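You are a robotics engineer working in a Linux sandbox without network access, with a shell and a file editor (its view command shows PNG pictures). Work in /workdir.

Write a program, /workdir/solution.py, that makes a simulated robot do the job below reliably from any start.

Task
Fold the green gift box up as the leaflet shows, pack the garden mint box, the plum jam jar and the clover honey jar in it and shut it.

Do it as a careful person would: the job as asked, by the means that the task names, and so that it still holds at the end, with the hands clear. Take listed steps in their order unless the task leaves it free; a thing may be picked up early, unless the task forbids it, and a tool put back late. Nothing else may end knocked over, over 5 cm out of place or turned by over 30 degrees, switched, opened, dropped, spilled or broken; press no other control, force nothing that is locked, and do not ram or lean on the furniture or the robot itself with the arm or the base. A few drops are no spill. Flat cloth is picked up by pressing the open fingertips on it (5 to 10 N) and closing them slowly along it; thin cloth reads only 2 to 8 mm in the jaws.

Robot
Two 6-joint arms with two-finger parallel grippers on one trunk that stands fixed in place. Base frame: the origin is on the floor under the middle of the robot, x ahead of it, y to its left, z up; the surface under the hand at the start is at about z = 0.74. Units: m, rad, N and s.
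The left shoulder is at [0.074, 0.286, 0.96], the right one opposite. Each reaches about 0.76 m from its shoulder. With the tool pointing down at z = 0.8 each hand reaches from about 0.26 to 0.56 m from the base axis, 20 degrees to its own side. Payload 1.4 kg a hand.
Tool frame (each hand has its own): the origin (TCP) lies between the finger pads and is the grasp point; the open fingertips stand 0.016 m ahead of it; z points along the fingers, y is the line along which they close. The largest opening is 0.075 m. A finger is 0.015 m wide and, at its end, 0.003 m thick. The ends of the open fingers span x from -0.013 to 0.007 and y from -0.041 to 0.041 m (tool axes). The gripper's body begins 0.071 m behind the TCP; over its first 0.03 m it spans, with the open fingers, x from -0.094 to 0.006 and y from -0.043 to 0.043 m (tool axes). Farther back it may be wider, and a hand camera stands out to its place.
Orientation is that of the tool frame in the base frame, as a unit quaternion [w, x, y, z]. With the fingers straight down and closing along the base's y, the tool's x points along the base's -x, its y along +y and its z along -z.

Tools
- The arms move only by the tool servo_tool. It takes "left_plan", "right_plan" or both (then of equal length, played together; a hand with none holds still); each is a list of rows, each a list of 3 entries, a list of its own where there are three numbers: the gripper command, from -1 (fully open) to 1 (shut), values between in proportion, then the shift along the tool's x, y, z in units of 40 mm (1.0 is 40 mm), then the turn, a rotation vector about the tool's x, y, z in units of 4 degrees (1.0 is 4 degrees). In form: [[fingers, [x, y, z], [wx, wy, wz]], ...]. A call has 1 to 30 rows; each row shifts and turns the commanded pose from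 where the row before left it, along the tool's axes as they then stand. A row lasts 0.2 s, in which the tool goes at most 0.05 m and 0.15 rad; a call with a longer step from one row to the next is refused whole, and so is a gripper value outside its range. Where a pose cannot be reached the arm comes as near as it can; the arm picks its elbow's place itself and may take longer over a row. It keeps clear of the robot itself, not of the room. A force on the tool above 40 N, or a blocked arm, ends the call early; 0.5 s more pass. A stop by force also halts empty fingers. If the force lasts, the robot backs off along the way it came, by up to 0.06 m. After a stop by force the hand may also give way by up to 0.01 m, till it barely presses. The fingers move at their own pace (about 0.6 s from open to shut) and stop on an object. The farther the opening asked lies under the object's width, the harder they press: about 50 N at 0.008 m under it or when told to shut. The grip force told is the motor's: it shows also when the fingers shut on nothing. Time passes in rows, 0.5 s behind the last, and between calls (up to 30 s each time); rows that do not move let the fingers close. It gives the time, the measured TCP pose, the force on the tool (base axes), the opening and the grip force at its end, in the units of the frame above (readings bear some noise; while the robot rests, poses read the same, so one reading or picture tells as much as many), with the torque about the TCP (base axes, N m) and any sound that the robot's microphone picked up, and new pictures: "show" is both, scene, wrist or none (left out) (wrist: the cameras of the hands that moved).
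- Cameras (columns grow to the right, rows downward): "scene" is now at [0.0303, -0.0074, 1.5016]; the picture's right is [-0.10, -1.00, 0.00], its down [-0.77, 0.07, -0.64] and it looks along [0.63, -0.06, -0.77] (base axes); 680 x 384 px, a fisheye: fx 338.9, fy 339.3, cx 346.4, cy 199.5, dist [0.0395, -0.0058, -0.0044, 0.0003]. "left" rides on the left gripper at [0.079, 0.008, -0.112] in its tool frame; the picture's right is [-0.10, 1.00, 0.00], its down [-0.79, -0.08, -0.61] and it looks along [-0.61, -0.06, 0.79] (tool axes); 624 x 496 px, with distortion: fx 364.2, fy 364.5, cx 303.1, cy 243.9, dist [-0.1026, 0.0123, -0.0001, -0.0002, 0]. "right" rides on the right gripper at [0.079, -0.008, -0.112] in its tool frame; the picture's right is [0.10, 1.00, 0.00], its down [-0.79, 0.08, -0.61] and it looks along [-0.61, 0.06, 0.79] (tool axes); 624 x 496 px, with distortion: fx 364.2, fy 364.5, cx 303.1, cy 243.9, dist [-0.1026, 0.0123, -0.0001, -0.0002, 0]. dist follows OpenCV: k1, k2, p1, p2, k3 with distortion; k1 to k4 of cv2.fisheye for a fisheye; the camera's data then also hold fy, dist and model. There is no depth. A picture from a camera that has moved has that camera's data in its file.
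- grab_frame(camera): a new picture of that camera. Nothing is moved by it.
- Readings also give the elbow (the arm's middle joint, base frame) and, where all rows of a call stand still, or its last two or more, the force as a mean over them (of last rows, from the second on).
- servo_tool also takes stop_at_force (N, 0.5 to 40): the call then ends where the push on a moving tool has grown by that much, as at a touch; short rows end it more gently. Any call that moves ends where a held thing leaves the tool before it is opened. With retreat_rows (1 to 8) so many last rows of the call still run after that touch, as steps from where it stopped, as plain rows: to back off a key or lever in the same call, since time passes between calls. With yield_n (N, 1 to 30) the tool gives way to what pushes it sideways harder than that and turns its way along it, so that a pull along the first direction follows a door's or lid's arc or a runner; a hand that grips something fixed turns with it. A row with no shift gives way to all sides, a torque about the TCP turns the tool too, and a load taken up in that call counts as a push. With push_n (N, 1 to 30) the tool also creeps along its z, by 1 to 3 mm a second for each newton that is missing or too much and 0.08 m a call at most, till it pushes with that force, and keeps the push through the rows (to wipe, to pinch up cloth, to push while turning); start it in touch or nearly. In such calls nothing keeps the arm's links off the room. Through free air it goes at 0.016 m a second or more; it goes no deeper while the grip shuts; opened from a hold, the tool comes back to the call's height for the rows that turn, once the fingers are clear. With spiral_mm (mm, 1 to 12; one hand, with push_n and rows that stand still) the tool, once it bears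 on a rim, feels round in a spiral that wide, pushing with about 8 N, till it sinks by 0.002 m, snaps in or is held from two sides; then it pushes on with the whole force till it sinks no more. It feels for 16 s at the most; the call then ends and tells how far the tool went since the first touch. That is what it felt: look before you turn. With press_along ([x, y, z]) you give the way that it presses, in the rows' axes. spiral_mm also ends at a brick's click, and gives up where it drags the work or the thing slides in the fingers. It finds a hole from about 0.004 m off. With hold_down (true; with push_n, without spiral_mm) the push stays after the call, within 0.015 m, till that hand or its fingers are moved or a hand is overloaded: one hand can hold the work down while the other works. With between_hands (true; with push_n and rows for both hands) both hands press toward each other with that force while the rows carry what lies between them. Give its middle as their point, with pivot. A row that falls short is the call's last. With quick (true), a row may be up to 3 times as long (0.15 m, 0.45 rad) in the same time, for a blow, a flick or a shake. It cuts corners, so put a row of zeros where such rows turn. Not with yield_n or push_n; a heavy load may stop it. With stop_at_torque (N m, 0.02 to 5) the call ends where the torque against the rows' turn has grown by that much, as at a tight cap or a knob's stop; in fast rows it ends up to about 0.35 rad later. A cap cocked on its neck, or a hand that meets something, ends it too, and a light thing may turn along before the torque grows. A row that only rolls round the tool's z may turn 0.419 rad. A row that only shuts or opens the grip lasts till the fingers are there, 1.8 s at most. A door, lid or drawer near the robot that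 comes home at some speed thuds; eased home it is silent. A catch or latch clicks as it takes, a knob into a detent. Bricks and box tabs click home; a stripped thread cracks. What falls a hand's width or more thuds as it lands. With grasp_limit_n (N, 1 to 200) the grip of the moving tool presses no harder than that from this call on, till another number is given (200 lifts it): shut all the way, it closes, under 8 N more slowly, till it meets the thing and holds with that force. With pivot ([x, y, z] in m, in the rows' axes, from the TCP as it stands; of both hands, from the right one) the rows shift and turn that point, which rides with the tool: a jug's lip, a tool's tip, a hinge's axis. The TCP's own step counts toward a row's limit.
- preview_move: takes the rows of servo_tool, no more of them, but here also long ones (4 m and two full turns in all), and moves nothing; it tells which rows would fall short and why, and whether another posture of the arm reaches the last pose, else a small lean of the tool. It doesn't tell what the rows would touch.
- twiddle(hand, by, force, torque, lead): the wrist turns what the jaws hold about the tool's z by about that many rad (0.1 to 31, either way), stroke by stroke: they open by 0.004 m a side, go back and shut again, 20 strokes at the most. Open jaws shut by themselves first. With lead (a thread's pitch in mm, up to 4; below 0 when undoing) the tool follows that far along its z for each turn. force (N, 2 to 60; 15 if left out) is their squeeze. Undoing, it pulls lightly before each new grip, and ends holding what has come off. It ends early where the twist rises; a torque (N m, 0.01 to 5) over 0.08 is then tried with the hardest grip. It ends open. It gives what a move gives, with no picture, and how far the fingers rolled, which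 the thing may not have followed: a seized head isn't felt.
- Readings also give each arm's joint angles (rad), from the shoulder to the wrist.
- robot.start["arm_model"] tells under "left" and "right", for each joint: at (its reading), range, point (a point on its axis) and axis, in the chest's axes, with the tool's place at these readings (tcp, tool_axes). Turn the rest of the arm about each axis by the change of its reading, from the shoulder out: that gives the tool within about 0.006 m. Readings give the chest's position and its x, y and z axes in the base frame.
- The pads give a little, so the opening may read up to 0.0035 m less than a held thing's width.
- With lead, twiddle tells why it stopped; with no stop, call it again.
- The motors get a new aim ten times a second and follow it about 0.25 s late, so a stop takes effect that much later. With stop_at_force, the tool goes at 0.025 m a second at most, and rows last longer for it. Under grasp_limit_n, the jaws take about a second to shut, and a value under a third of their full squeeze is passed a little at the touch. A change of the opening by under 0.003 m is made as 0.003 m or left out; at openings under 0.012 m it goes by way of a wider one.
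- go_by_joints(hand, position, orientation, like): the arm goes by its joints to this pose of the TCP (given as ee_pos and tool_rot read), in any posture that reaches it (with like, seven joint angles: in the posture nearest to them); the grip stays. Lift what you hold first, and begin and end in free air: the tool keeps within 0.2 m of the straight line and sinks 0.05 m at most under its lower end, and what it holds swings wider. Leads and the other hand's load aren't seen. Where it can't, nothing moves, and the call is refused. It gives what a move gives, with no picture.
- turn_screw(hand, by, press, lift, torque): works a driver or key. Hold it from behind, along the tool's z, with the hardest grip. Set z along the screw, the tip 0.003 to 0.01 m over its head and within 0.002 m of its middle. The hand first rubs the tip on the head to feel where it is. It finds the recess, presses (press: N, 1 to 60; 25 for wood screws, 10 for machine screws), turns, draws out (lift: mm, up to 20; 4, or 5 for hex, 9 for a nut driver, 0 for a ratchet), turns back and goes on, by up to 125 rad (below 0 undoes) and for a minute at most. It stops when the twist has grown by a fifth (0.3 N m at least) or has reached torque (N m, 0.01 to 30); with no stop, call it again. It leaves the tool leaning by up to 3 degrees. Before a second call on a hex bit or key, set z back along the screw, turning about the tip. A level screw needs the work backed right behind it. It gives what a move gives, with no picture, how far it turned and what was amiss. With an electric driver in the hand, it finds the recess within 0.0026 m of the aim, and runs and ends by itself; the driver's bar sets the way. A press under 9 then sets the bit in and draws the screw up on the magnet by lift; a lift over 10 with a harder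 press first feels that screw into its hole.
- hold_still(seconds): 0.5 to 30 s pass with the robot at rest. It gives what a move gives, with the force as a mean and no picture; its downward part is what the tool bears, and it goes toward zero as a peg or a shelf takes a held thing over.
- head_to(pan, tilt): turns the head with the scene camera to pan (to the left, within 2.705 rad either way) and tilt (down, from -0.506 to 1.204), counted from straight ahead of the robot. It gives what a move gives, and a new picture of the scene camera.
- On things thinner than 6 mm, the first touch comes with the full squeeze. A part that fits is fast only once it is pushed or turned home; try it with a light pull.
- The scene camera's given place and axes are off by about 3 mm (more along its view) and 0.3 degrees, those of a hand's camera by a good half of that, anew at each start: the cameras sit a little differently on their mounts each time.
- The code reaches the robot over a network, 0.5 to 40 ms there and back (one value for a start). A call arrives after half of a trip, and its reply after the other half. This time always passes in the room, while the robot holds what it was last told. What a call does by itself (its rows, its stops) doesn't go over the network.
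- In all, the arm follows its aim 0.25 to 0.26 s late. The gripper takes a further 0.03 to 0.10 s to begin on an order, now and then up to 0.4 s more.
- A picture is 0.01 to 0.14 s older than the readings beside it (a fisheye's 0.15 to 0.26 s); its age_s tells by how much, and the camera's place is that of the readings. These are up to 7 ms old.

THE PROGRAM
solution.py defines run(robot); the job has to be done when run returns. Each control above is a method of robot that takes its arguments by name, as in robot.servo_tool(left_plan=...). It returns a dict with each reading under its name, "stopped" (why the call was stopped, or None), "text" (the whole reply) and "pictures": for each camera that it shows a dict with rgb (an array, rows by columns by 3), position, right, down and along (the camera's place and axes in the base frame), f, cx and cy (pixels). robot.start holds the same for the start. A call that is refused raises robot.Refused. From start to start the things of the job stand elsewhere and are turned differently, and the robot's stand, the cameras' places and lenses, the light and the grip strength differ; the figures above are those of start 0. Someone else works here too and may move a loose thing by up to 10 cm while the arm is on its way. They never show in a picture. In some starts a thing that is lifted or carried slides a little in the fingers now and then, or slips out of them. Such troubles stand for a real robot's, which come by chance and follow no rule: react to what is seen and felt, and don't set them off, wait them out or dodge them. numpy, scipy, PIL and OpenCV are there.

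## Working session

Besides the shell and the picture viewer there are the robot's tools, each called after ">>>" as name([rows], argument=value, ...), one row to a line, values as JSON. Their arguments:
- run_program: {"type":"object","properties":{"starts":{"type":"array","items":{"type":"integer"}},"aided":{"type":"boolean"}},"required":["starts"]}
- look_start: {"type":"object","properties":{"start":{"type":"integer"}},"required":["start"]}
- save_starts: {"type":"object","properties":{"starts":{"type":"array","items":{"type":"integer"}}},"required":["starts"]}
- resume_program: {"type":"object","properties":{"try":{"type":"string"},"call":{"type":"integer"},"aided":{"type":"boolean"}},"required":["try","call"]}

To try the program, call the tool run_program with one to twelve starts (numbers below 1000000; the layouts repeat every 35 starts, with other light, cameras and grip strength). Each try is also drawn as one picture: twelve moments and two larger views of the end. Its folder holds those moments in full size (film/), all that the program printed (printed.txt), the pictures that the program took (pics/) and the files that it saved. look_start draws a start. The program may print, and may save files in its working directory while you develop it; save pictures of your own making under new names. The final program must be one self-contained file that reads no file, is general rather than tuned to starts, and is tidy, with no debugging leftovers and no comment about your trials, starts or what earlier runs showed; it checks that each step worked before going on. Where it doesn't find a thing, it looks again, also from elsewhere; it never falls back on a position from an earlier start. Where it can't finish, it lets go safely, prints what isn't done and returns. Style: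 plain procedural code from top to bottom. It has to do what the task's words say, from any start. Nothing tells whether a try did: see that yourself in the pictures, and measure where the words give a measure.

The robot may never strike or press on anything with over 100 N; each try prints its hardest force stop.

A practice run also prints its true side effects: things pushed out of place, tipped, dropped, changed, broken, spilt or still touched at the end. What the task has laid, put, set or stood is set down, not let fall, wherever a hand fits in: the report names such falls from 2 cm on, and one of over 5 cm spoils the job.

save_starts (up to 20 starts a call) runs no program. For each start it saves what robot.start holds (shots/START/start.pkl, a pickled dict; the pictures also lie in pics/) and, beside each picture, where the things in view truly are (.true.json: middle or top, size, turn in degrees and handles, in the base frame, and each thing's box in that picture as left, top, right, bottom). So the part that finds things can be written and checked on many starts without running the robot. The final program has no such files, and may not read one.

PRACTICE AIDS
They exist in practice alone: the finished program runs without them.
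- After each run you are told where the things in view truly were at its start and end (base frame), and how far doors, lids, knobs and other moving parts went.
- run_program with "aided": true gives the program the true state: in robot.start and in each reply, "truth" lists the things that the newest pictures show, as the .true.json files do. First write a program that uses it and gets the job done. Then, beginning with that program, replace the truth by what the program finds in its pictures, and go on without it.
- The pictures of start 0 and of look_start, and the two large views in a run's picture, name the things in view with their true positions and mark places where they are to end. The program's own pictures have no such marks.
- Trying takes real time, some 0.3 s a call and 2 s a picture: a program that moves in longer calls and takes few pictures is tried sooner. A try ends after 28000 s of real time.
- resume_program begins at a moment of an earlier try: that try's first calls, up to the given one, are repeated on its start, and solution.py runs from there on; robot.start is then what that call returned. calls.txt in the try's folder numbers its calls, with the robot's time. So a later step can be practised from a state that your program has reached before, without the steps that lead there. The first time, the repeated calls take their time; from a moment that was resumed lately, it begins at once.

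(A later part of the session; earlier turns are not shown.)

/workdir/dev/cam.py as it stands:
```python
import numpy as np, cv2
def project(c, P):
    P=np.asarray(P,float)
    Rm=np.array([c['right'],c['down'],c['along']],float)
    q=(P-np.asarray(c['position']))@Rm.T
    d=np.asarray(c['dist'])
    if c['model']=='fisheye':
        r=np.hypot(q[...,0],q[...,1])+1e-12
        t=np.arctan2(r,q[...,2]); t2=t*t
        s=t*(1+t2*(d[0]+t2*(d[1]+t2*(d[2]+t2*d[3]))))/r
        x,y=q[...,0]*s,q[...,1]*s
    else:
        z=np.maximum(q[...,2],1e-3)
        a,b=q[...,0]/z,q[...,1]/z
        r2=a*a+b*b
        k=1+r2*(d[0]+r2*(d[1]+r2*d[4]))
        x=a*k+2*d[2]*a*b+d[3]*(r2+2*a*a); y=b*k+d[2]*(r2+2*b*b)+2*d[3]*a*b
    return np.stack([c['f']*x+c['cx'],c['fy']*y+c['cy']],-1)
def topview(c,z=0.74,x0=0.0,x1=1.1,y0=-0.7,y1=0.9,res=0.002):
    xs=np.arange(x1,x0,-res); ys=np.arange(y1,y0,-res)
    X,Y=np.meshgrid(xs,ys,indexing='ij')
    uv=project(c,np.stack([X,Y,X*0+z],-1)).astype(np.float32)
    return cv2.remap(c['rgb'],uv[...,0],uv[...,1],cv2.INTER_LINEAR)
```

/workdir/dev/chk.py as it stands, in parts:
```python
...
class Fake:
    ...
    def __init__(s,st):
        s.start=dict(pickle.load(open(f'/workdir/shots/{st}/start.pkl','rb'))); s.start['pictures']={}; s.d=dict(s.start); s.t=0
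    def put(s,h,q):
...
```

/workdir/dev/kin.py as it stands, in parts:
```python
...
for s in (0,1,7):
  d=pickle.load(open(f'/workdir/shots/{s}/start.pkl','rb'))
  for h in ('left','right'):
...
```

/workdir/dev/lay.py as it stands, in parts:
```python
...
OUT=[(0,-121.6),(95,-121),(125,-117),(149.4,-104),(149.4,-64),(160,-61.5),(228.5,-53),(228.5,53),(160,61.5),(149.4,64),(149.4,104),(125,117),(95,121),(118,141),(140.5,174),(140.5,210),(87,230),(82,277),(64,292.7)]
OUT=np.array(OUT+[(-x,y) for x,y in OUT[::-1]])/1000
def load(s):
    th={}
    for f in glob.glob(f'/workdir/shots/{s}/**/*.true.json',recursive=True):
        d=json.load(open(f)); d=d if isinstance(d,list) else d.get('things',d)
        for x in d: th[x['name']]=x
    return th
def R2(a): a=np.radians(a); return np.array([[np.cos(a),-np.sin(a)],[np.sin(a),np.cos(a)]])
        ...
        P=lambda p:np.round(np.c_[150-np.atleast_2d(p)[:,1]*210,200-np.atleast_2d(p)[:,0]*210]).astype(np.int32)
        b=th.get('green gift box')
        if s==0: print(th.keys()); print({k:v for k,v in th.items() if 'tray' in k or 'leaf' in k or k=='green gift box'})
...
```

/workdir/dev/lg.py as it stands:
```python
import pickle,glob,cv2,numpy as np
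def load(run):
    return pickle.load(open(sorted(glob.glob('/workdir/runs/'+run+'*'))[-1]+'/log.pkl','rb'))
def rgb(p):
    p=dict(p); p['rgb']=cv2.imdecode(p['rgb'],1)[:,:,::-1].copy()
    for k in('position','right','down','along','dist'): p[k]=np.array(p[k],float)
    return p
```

View /workdir/dev/t.jpg

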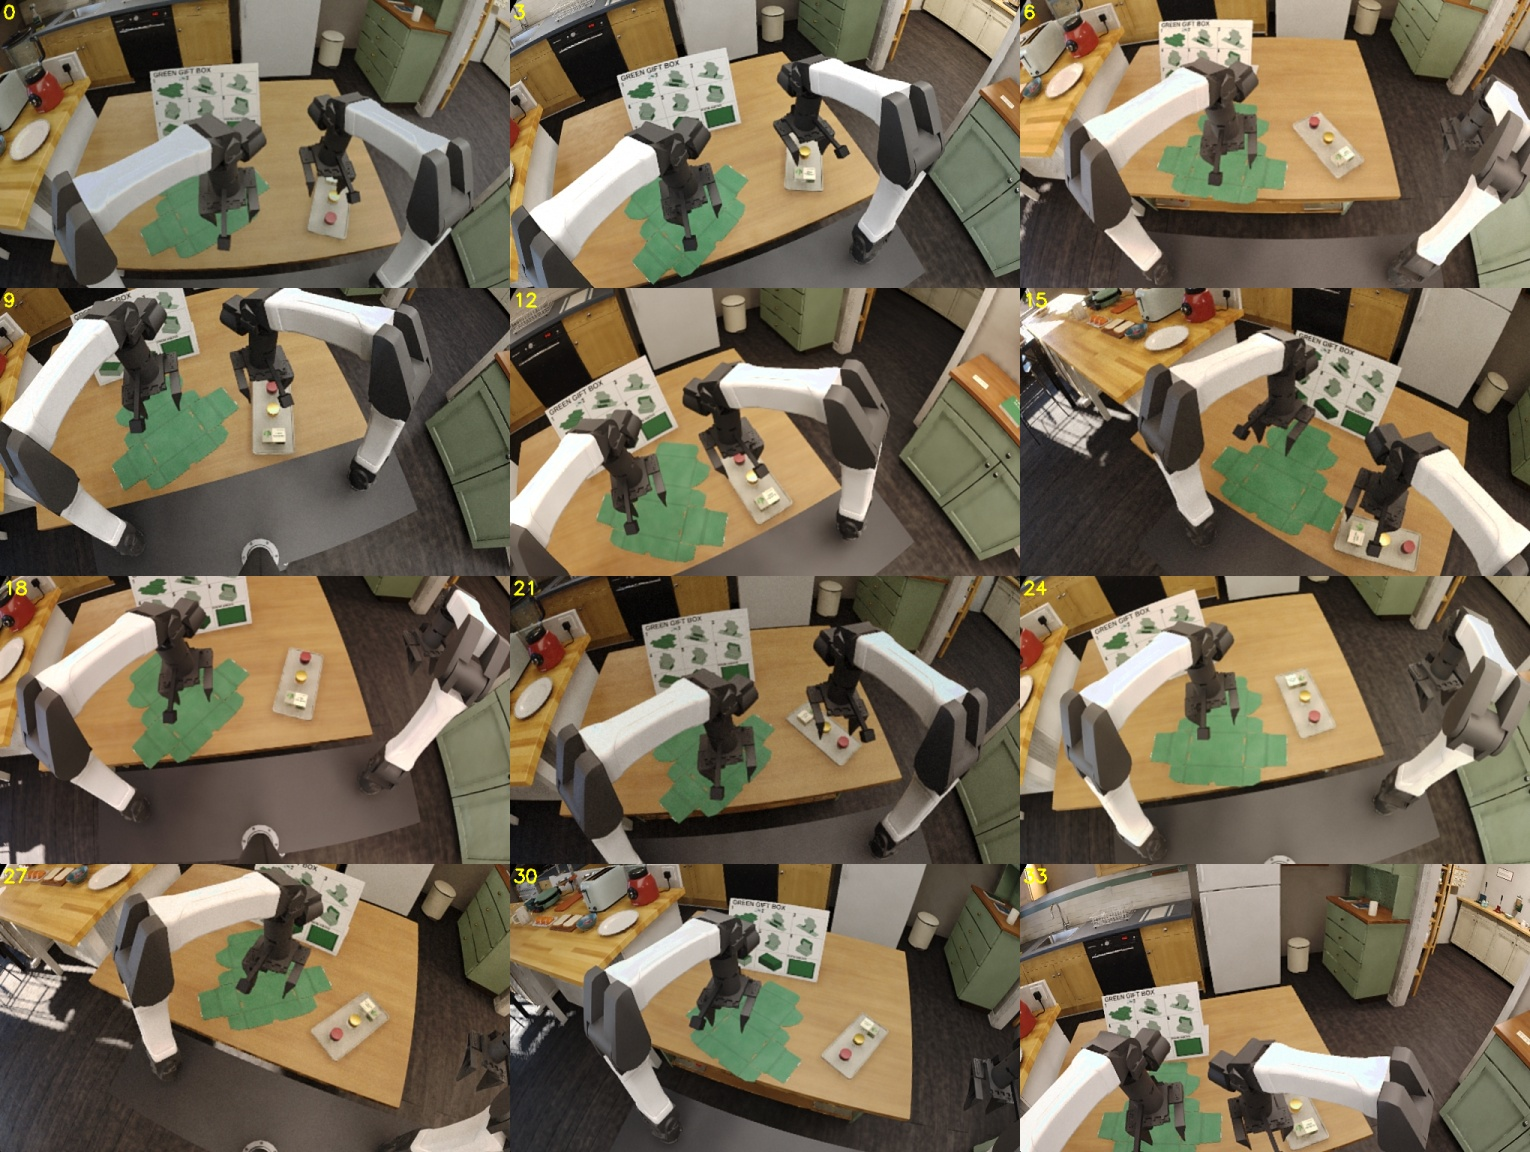

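View /workdir/dev/ortho.png

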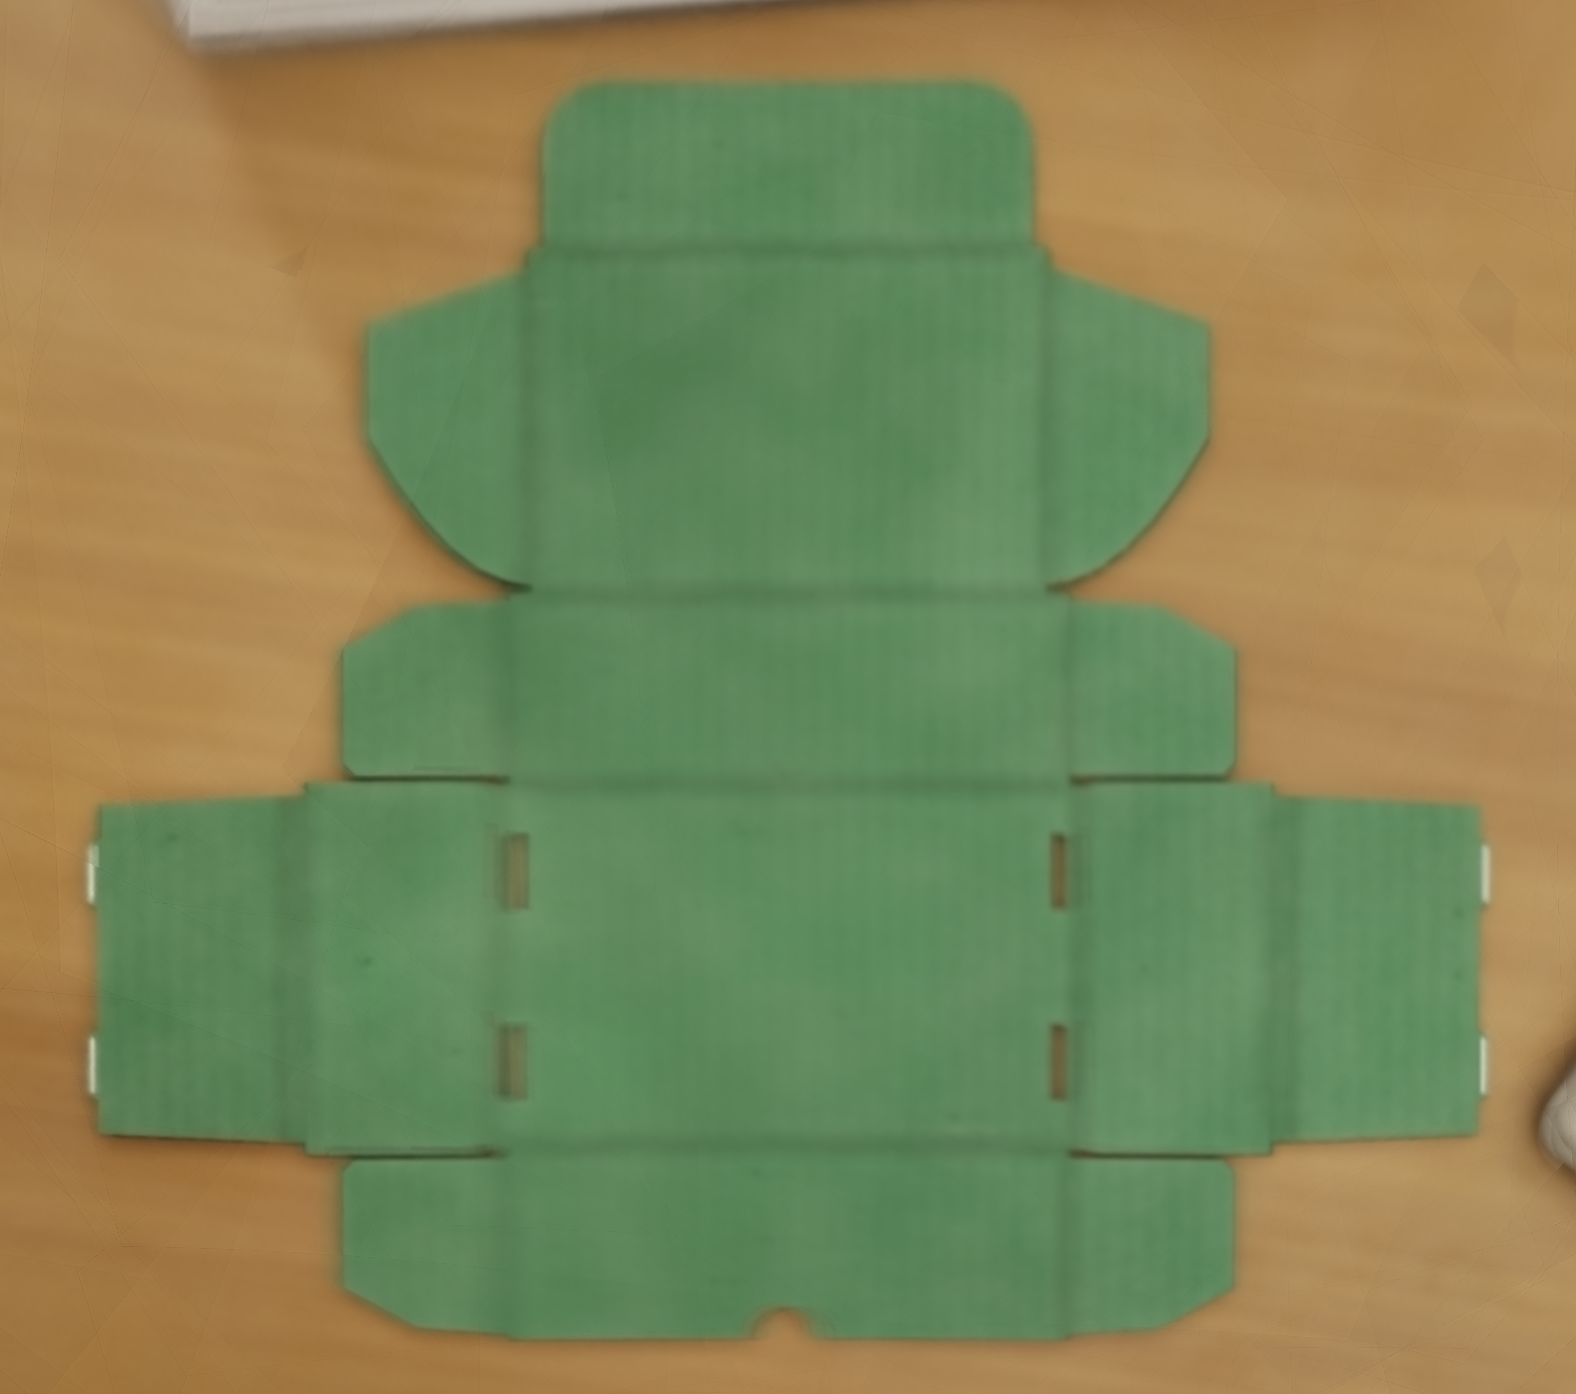

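```bash
cd /workdir/dev && cat > tv.py <<'E'
import pickle,cv2,numpy as np
from cam import *
from lay import load,OUT,R2
ims=[]
for s in range(35):
    d=pickle.load(open(f'/workdir/shots/{s}/start.pkl','rb'))
    k=0.0046
    im=topview(d['pictures']['scene'],x0=0.1,x1=0.95,y0=-0.55,y1=0.7,res=k)[:,:,::-1].copy()
    P=lambda p:np.round(np.c_[(0.7-np.atleast_2d(p)[:,1])/k,(0.95-np.atleast_2d(p)[:,0])/k]).astype(np.int32)
    cv2.polylines(im,[P(OUT@R2(-95).T+[0.375,0.19])],1,(255,0,255))
    b=load(s)['green gift box']; cv2.polylines(im,[P(OUT@R2(b['yaw']).T+b['centre'][:2])],1,(0,255,0))
    cv2.putText(im,str(s),(4,18),0,0.6,(0,255,255),2); ims.append(im)
cv2.imwrite('t.jpg',np.vstack([np.hstack(ims[i:i+7]) for i in range(0,35,7)]),[1,92])
E
python3 tv.py
```

```text
(no output)
```

View /workdir/dev/t.jpg

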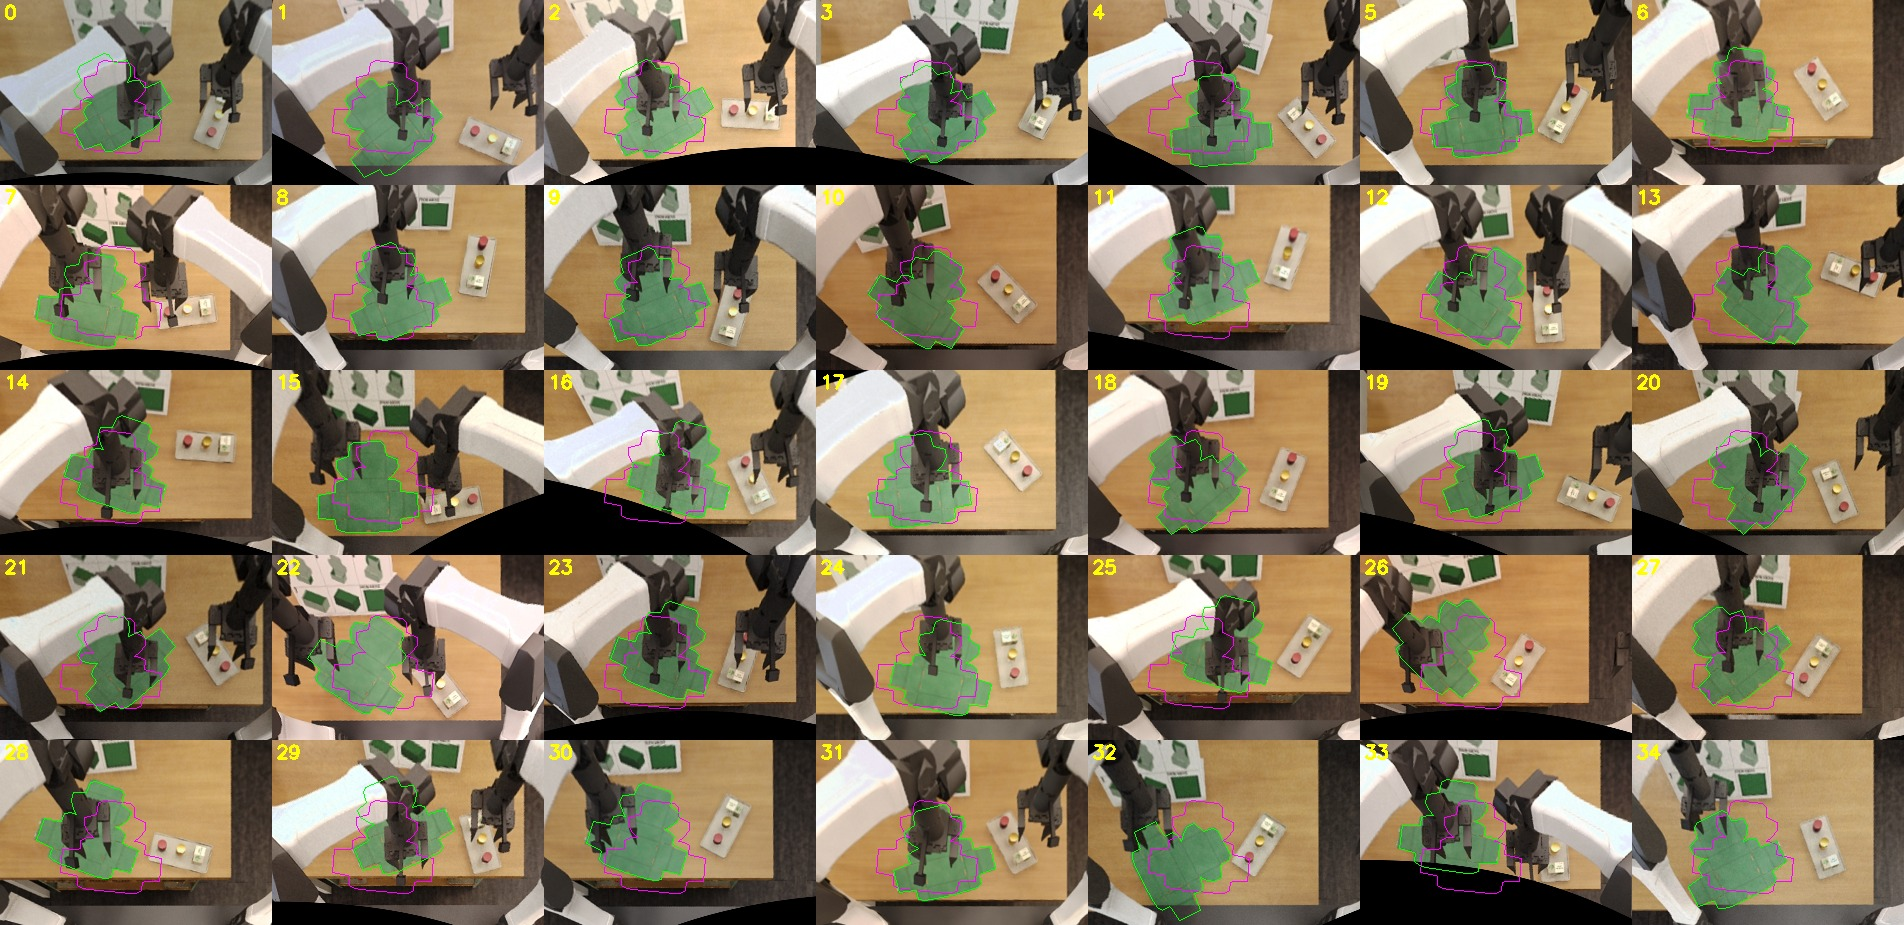

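```bash
cd /workdir/dev && ls ../runs/065_start5/pics | grep png | tr '\n' ' '; echo; ls ../runs/072_start5/pics | grep png | tr '\n' ' '; W=200 ./pr 065 | grep -E ' T |MARK' | cut -c1-170
```

```text
153_scene.png 179_scene.png 180_right.png 185_scene.png 186_left.png 193_scene.png 199_scene.png 200_right.png 203_scene.png 214_scene.png 220_scene.png 221_left.png 224_scene.png 229_scene.png 239_scene.png 249_scene.png 250_right.png 253_scene.png 
418_scene.png 425_scene.png 479_scene.png 480_scene.png 488_scene.png 490_scene.png 497_scene.png 498_left.png 501_scene.png 510_scene.png 516_scene.png 517_right.png 520_scene.png 531_scene.png 534_scene.png 538_scene.png 546_scene.png 548_scene.png 550_scene.png 552_scene.png 554_scene.png 556_scene.png 558_scene.png 560_scene.png 565_scene.png 568_scene.png 570_scene.png  T #25 ([0.38, 0.161, 0.741], -80.0, 0) F=154.4 lbe=86.6 liw=26.1 rbe=86.8 rfe=-59.4 riw=22.9 rlw=9.5
 T #30 ([0.38, 0.161, 0.741], -80.0, 0) F=90.6 lbe=86.6 lfe=-31.3 liw=26.1 rbe=86.8 rfe=-31.3 riw=22.9 rlw=9.5
MARK f 30
 T #37 ([0.38, 0.161, 0.742], -80.0, 0) F=87.7 lbe=86.6 lfe=-31.2 liw=26.1 rbe=86.8 rfe=-31.2 riw=22.9 rlw=9.5
 T #44 ([0.38, 0.161, 0.742], -80.0, 0) F=87.6 lbe=86.6 lfe=-31.2 liw=26.1 rbe=86.8 rfe=144.3 riw=22.9 rlw=9.5
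 T #47 ([0.38, 0.161, 0.742], -80.0, 0) F=87.5 lbe=86.6 lfe=-31.2 liw=26.1 rbe=86.8 rfe=82.4 riw=22.9
 T #58 ([0.38, 0.161, 0.742], -80.0, 0) F=87.9 lbe=86.6 lfe=-31.2 liw=26.1 rbe=86.8 rfe=82.4 riw=22.9
 T #65 ([0.38, 0.161, 0.742], -80.0, 0) F=88.1 lbe=86.6 lfe=146 liw=26.1 rbe=86.7 rfe=82.4 riw=22.9
 T #68 ([0.38, 0.161, 0.742], -80.0, 0) F=88 lbe=86.6 lfe=83.2 liw=26.1 rbe=86.7 rfe=82.4 riw=22.9 rlw=9.5
 T #73 ([0.373, 0.18, 0.742], -89.0, 0) F=90 lbe=86.6 lfe=83.1 liw=26.1 rbe=86.7 rfe=82.3 riw=22.9 rlw=9.5
MARK g 73
 T #83 ([0.373, 0.18, 0.741], -89.0, 0) F=90 lbe=86.6 lfe=83.1 rbe=86.7 rfe=82.3 riw=22.9
 T #94 ([0.376, 0.18, 0.741], -83.0, 0) B=1 F=89.9 lbe=86.6 lfe=83.1 lid=-1.1 rbe=86.7 rfe=82.3 riw=22.9 rlw=34.3
 T #97 ([0.376, 0.18, 0.741], -83.0, 0) B=1 F=89.9 lbe=86.6 lfe=83.1 lid=-1.1 rbe=86.7 riw=22.9 rlw=34.3
```

```bash
cd /workdir/dev && python3 - <<'E'
import cv2,numpy as np
def g(im):
    f=im.astype(np.float32)+6; e=np.log(f[...,1]/f[...,2])
    return cv2.cvtColor(np.clip((e+0.4)*230,0,255).astype(np.uint8),cv2.COLOR_GRAY2BGR)
ims=[]
for f in ('065_start5/pics/185_scene','065_start5/pics/229_scene','072_start5/pics/479_scene','065_start5/pics/186_left'):
    im=cv2.imread('../runs/'+f+'.png')
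    if 'scene' in f: im=cv2.resize(im[120:330,200:464],(470,374),interpolation=cv2.INTER_CUBIC)
    else: im=cv2.resize(im[::-1,::-1],(470,374),interpolation=cv2.INTER_AREA)
    ims.append(np.vstack([im,g(im)]))
cv2.imwrite('t.jpg',np.hstack(ims),[1,92])
E
```

```text
(no output)
```

View /workdir/dev/t.jpg

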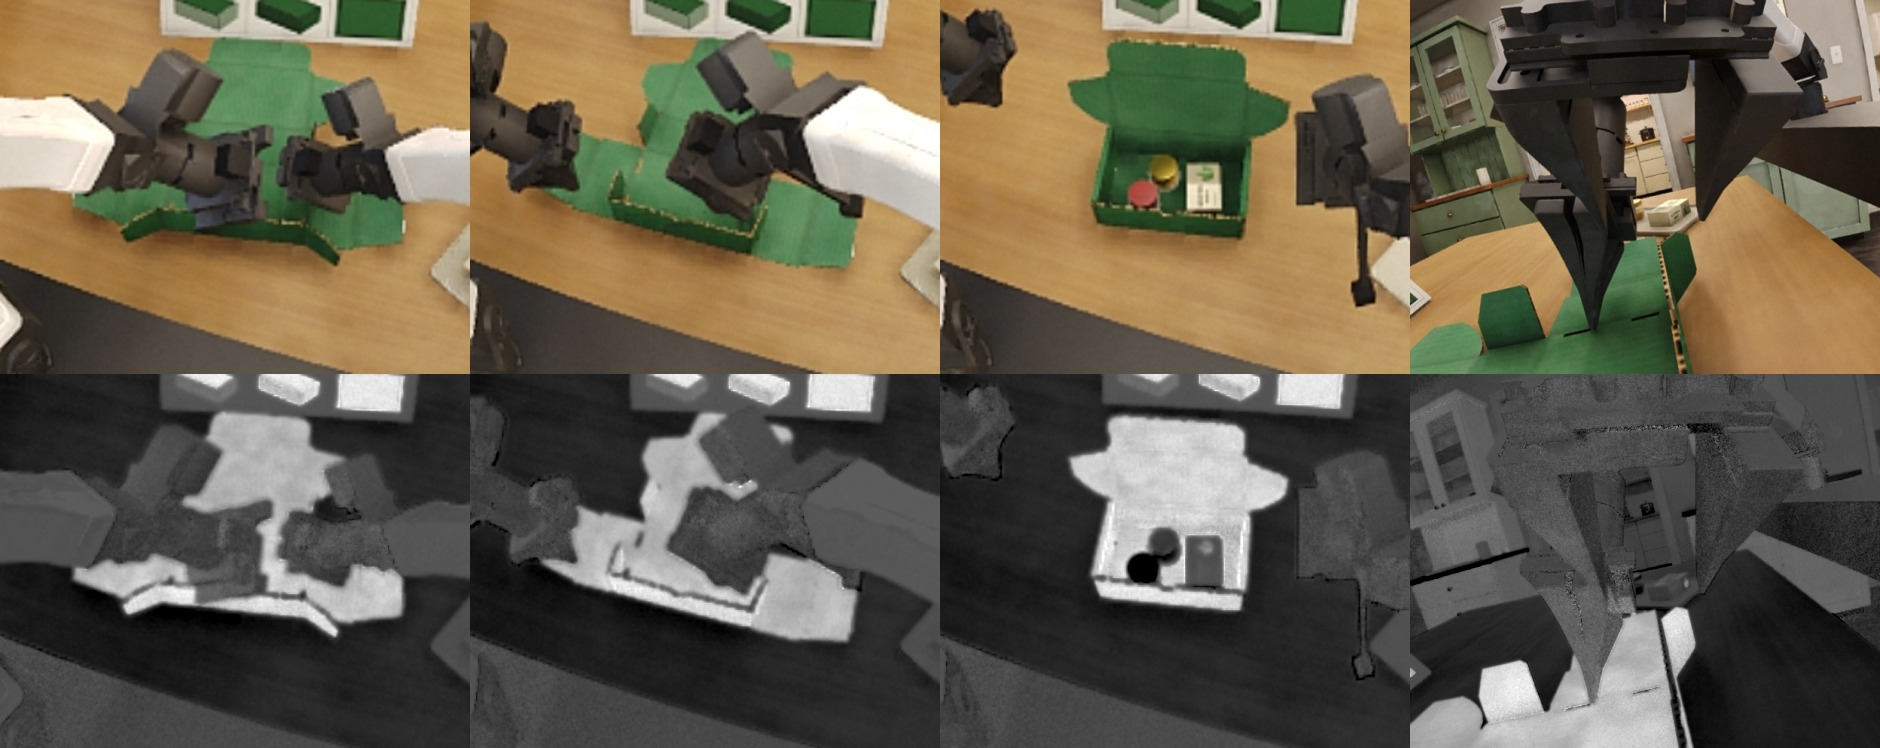

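```bash
cd /workdir/dev && cat > st.py <<'E'
import pickle,cv2,numpy as np
from cam import *
from lay import load,OUT,R2
np.set_printoptions(suppress=True,linewidth=200,precision=2)
for c in ('scene','left','right'):
  A=[]
  for s in range(35):
    p=pickle.load(open(f'/workdir/shots/{s}/start.pkl','rb'))['pictures'][c]
    f=cv2.GaussianBlur(p['rgb'].astype(np.float32),(0,0),0.8)+6; e=np.log(f[...,1]/f[...,0]); b=np.log(f[...,0]/f[...,2])
    t=topview(dict(p,rgb=np.dstack([e,b,f[...,0]])),x0=.34,x1=.62,y0=-.35,y1=.4,res=.004).reshape(-1,3); t=t[t[:,2]>0]
    g=t[t[:,0]>.25,0]; w=t[(t[:,0]<-.1)&(t[:,1]>.25)]; n=t[(abs(t[:,1])<.2)&(abs(t[:,0])<.25),0]
    md=lambda v:np.median(v) if len(v)>100 else np.nan
    A.append([md(g),np.std(g) if len(g)>100 else np.nan,md(w[:,0]),np.std(w[:,0]),md(w[:,1]),md(w[:,2]),md(n),np.std(n)])
  A=np.array(A); print(c,'green sd wood sd R/B R neutral sd'); print(np.nanpercentile(A,[0,10,50,90,100],axis=0))
E
python3 st.py 2>/dev/null
```

```text
scene green sd wood sd R/B R neutral sd
[[  0.26   0.01  -0.29   0.03   0.45 154.49  -0.09   0.02]
 [  0.28   0.02  -0.25   0.03   0.51 173.93  -0.07   0.06]
 [  0.32   0.03  -0.21   0.05   0.61 190.37  -0.05   0.11]
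 [  0.37   0.04  -0.18   0.07   0.73 208.72   0.2    0.14]
 [  0.41   0.04  -0.14   0.08   0.75 223.19   0.24   0.16]]
left green sd wood sd R/B R neutral sd
[[  0.26   0.01  -0.26   0.03   0.47 154.45  -0.08   0.03]
 [  0.29   0.02  -0.25   0.04   0.53 170.77  -0.07   0.05]
 [  0.32   0.03  -0.21   0.07   0.63 188.5   -0.04   0.09]
 [  0.37   0.03  -0.18   0.1    0.71 213.25   0.22   0.14]
 [  0.41   0.03  -0.16   0.12   0.74 236.7    0.23   0.15]]
right green sd wood sd R/B R neutral sd
[[  0.26   0.01  -0.3    0.02   0.33  51.35  -0.08   0.01]
 [  0.28   0.02  -0.26   0.04   0.54 171.51  -0.08   0.02]
 [  0.33   0.02  -0.22   0.07   0.64 195.39  -0.05   0.06]
 [  0.38   0.03  -0.17   0.11   0.75 212.48   0.21   0.13]
 [  0.44   0.03  -0.15   0.13   0.81 259.71   0.24   0.14]]
```

```bash
cd /workdir/dev && python3 - <<'E'
import pickle,cv2,numpy as np,glob
from lg import *
a=pickle.load(open('/workdir/shots/5/start.pkl','rb'))['pictures']['scene']['rgb']
b=rgb(load('005_start5')[0][3]['pictures']['scene'])['rgb']
c=cv2.imread('../runs/065_start5/pics/229_scene.png')[:,:,::-1]
d=[rgb(e[3]['pictures']['scene'])['rgb'] for e in load('065') if 'scene' in e[3]['pictures']][8]
for im in (a,b,c,d):
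    f=im.astype(float)+6; e=np.log(f[...,1]/f[...,0]); m=e>0.25; w=(e<-.12)&(f[...,0]>150)
    print(np.median(im[m],axis=0),np.median(e[m]).round(2),np.median(im[w],axis=0),np.median(e[w]).round(2))
cv2.imwrite('t.jpg',np.vstack([np.hstack([a,b]),np.hstack([c,d])])[:,:,::-1])
E
```

```text
[ 92. 137.  90.] 0.38 [188. 148.  89.] -0.23
[ 92. 137.  90.] 0.38 [188. 148.  90.] -0.23
[ 81. 124.  79.] 0.4 [185. 145.  86.] -0.24
[ 88. 132.  86.] 0.39 [184. 144.  86.] -0.24
```

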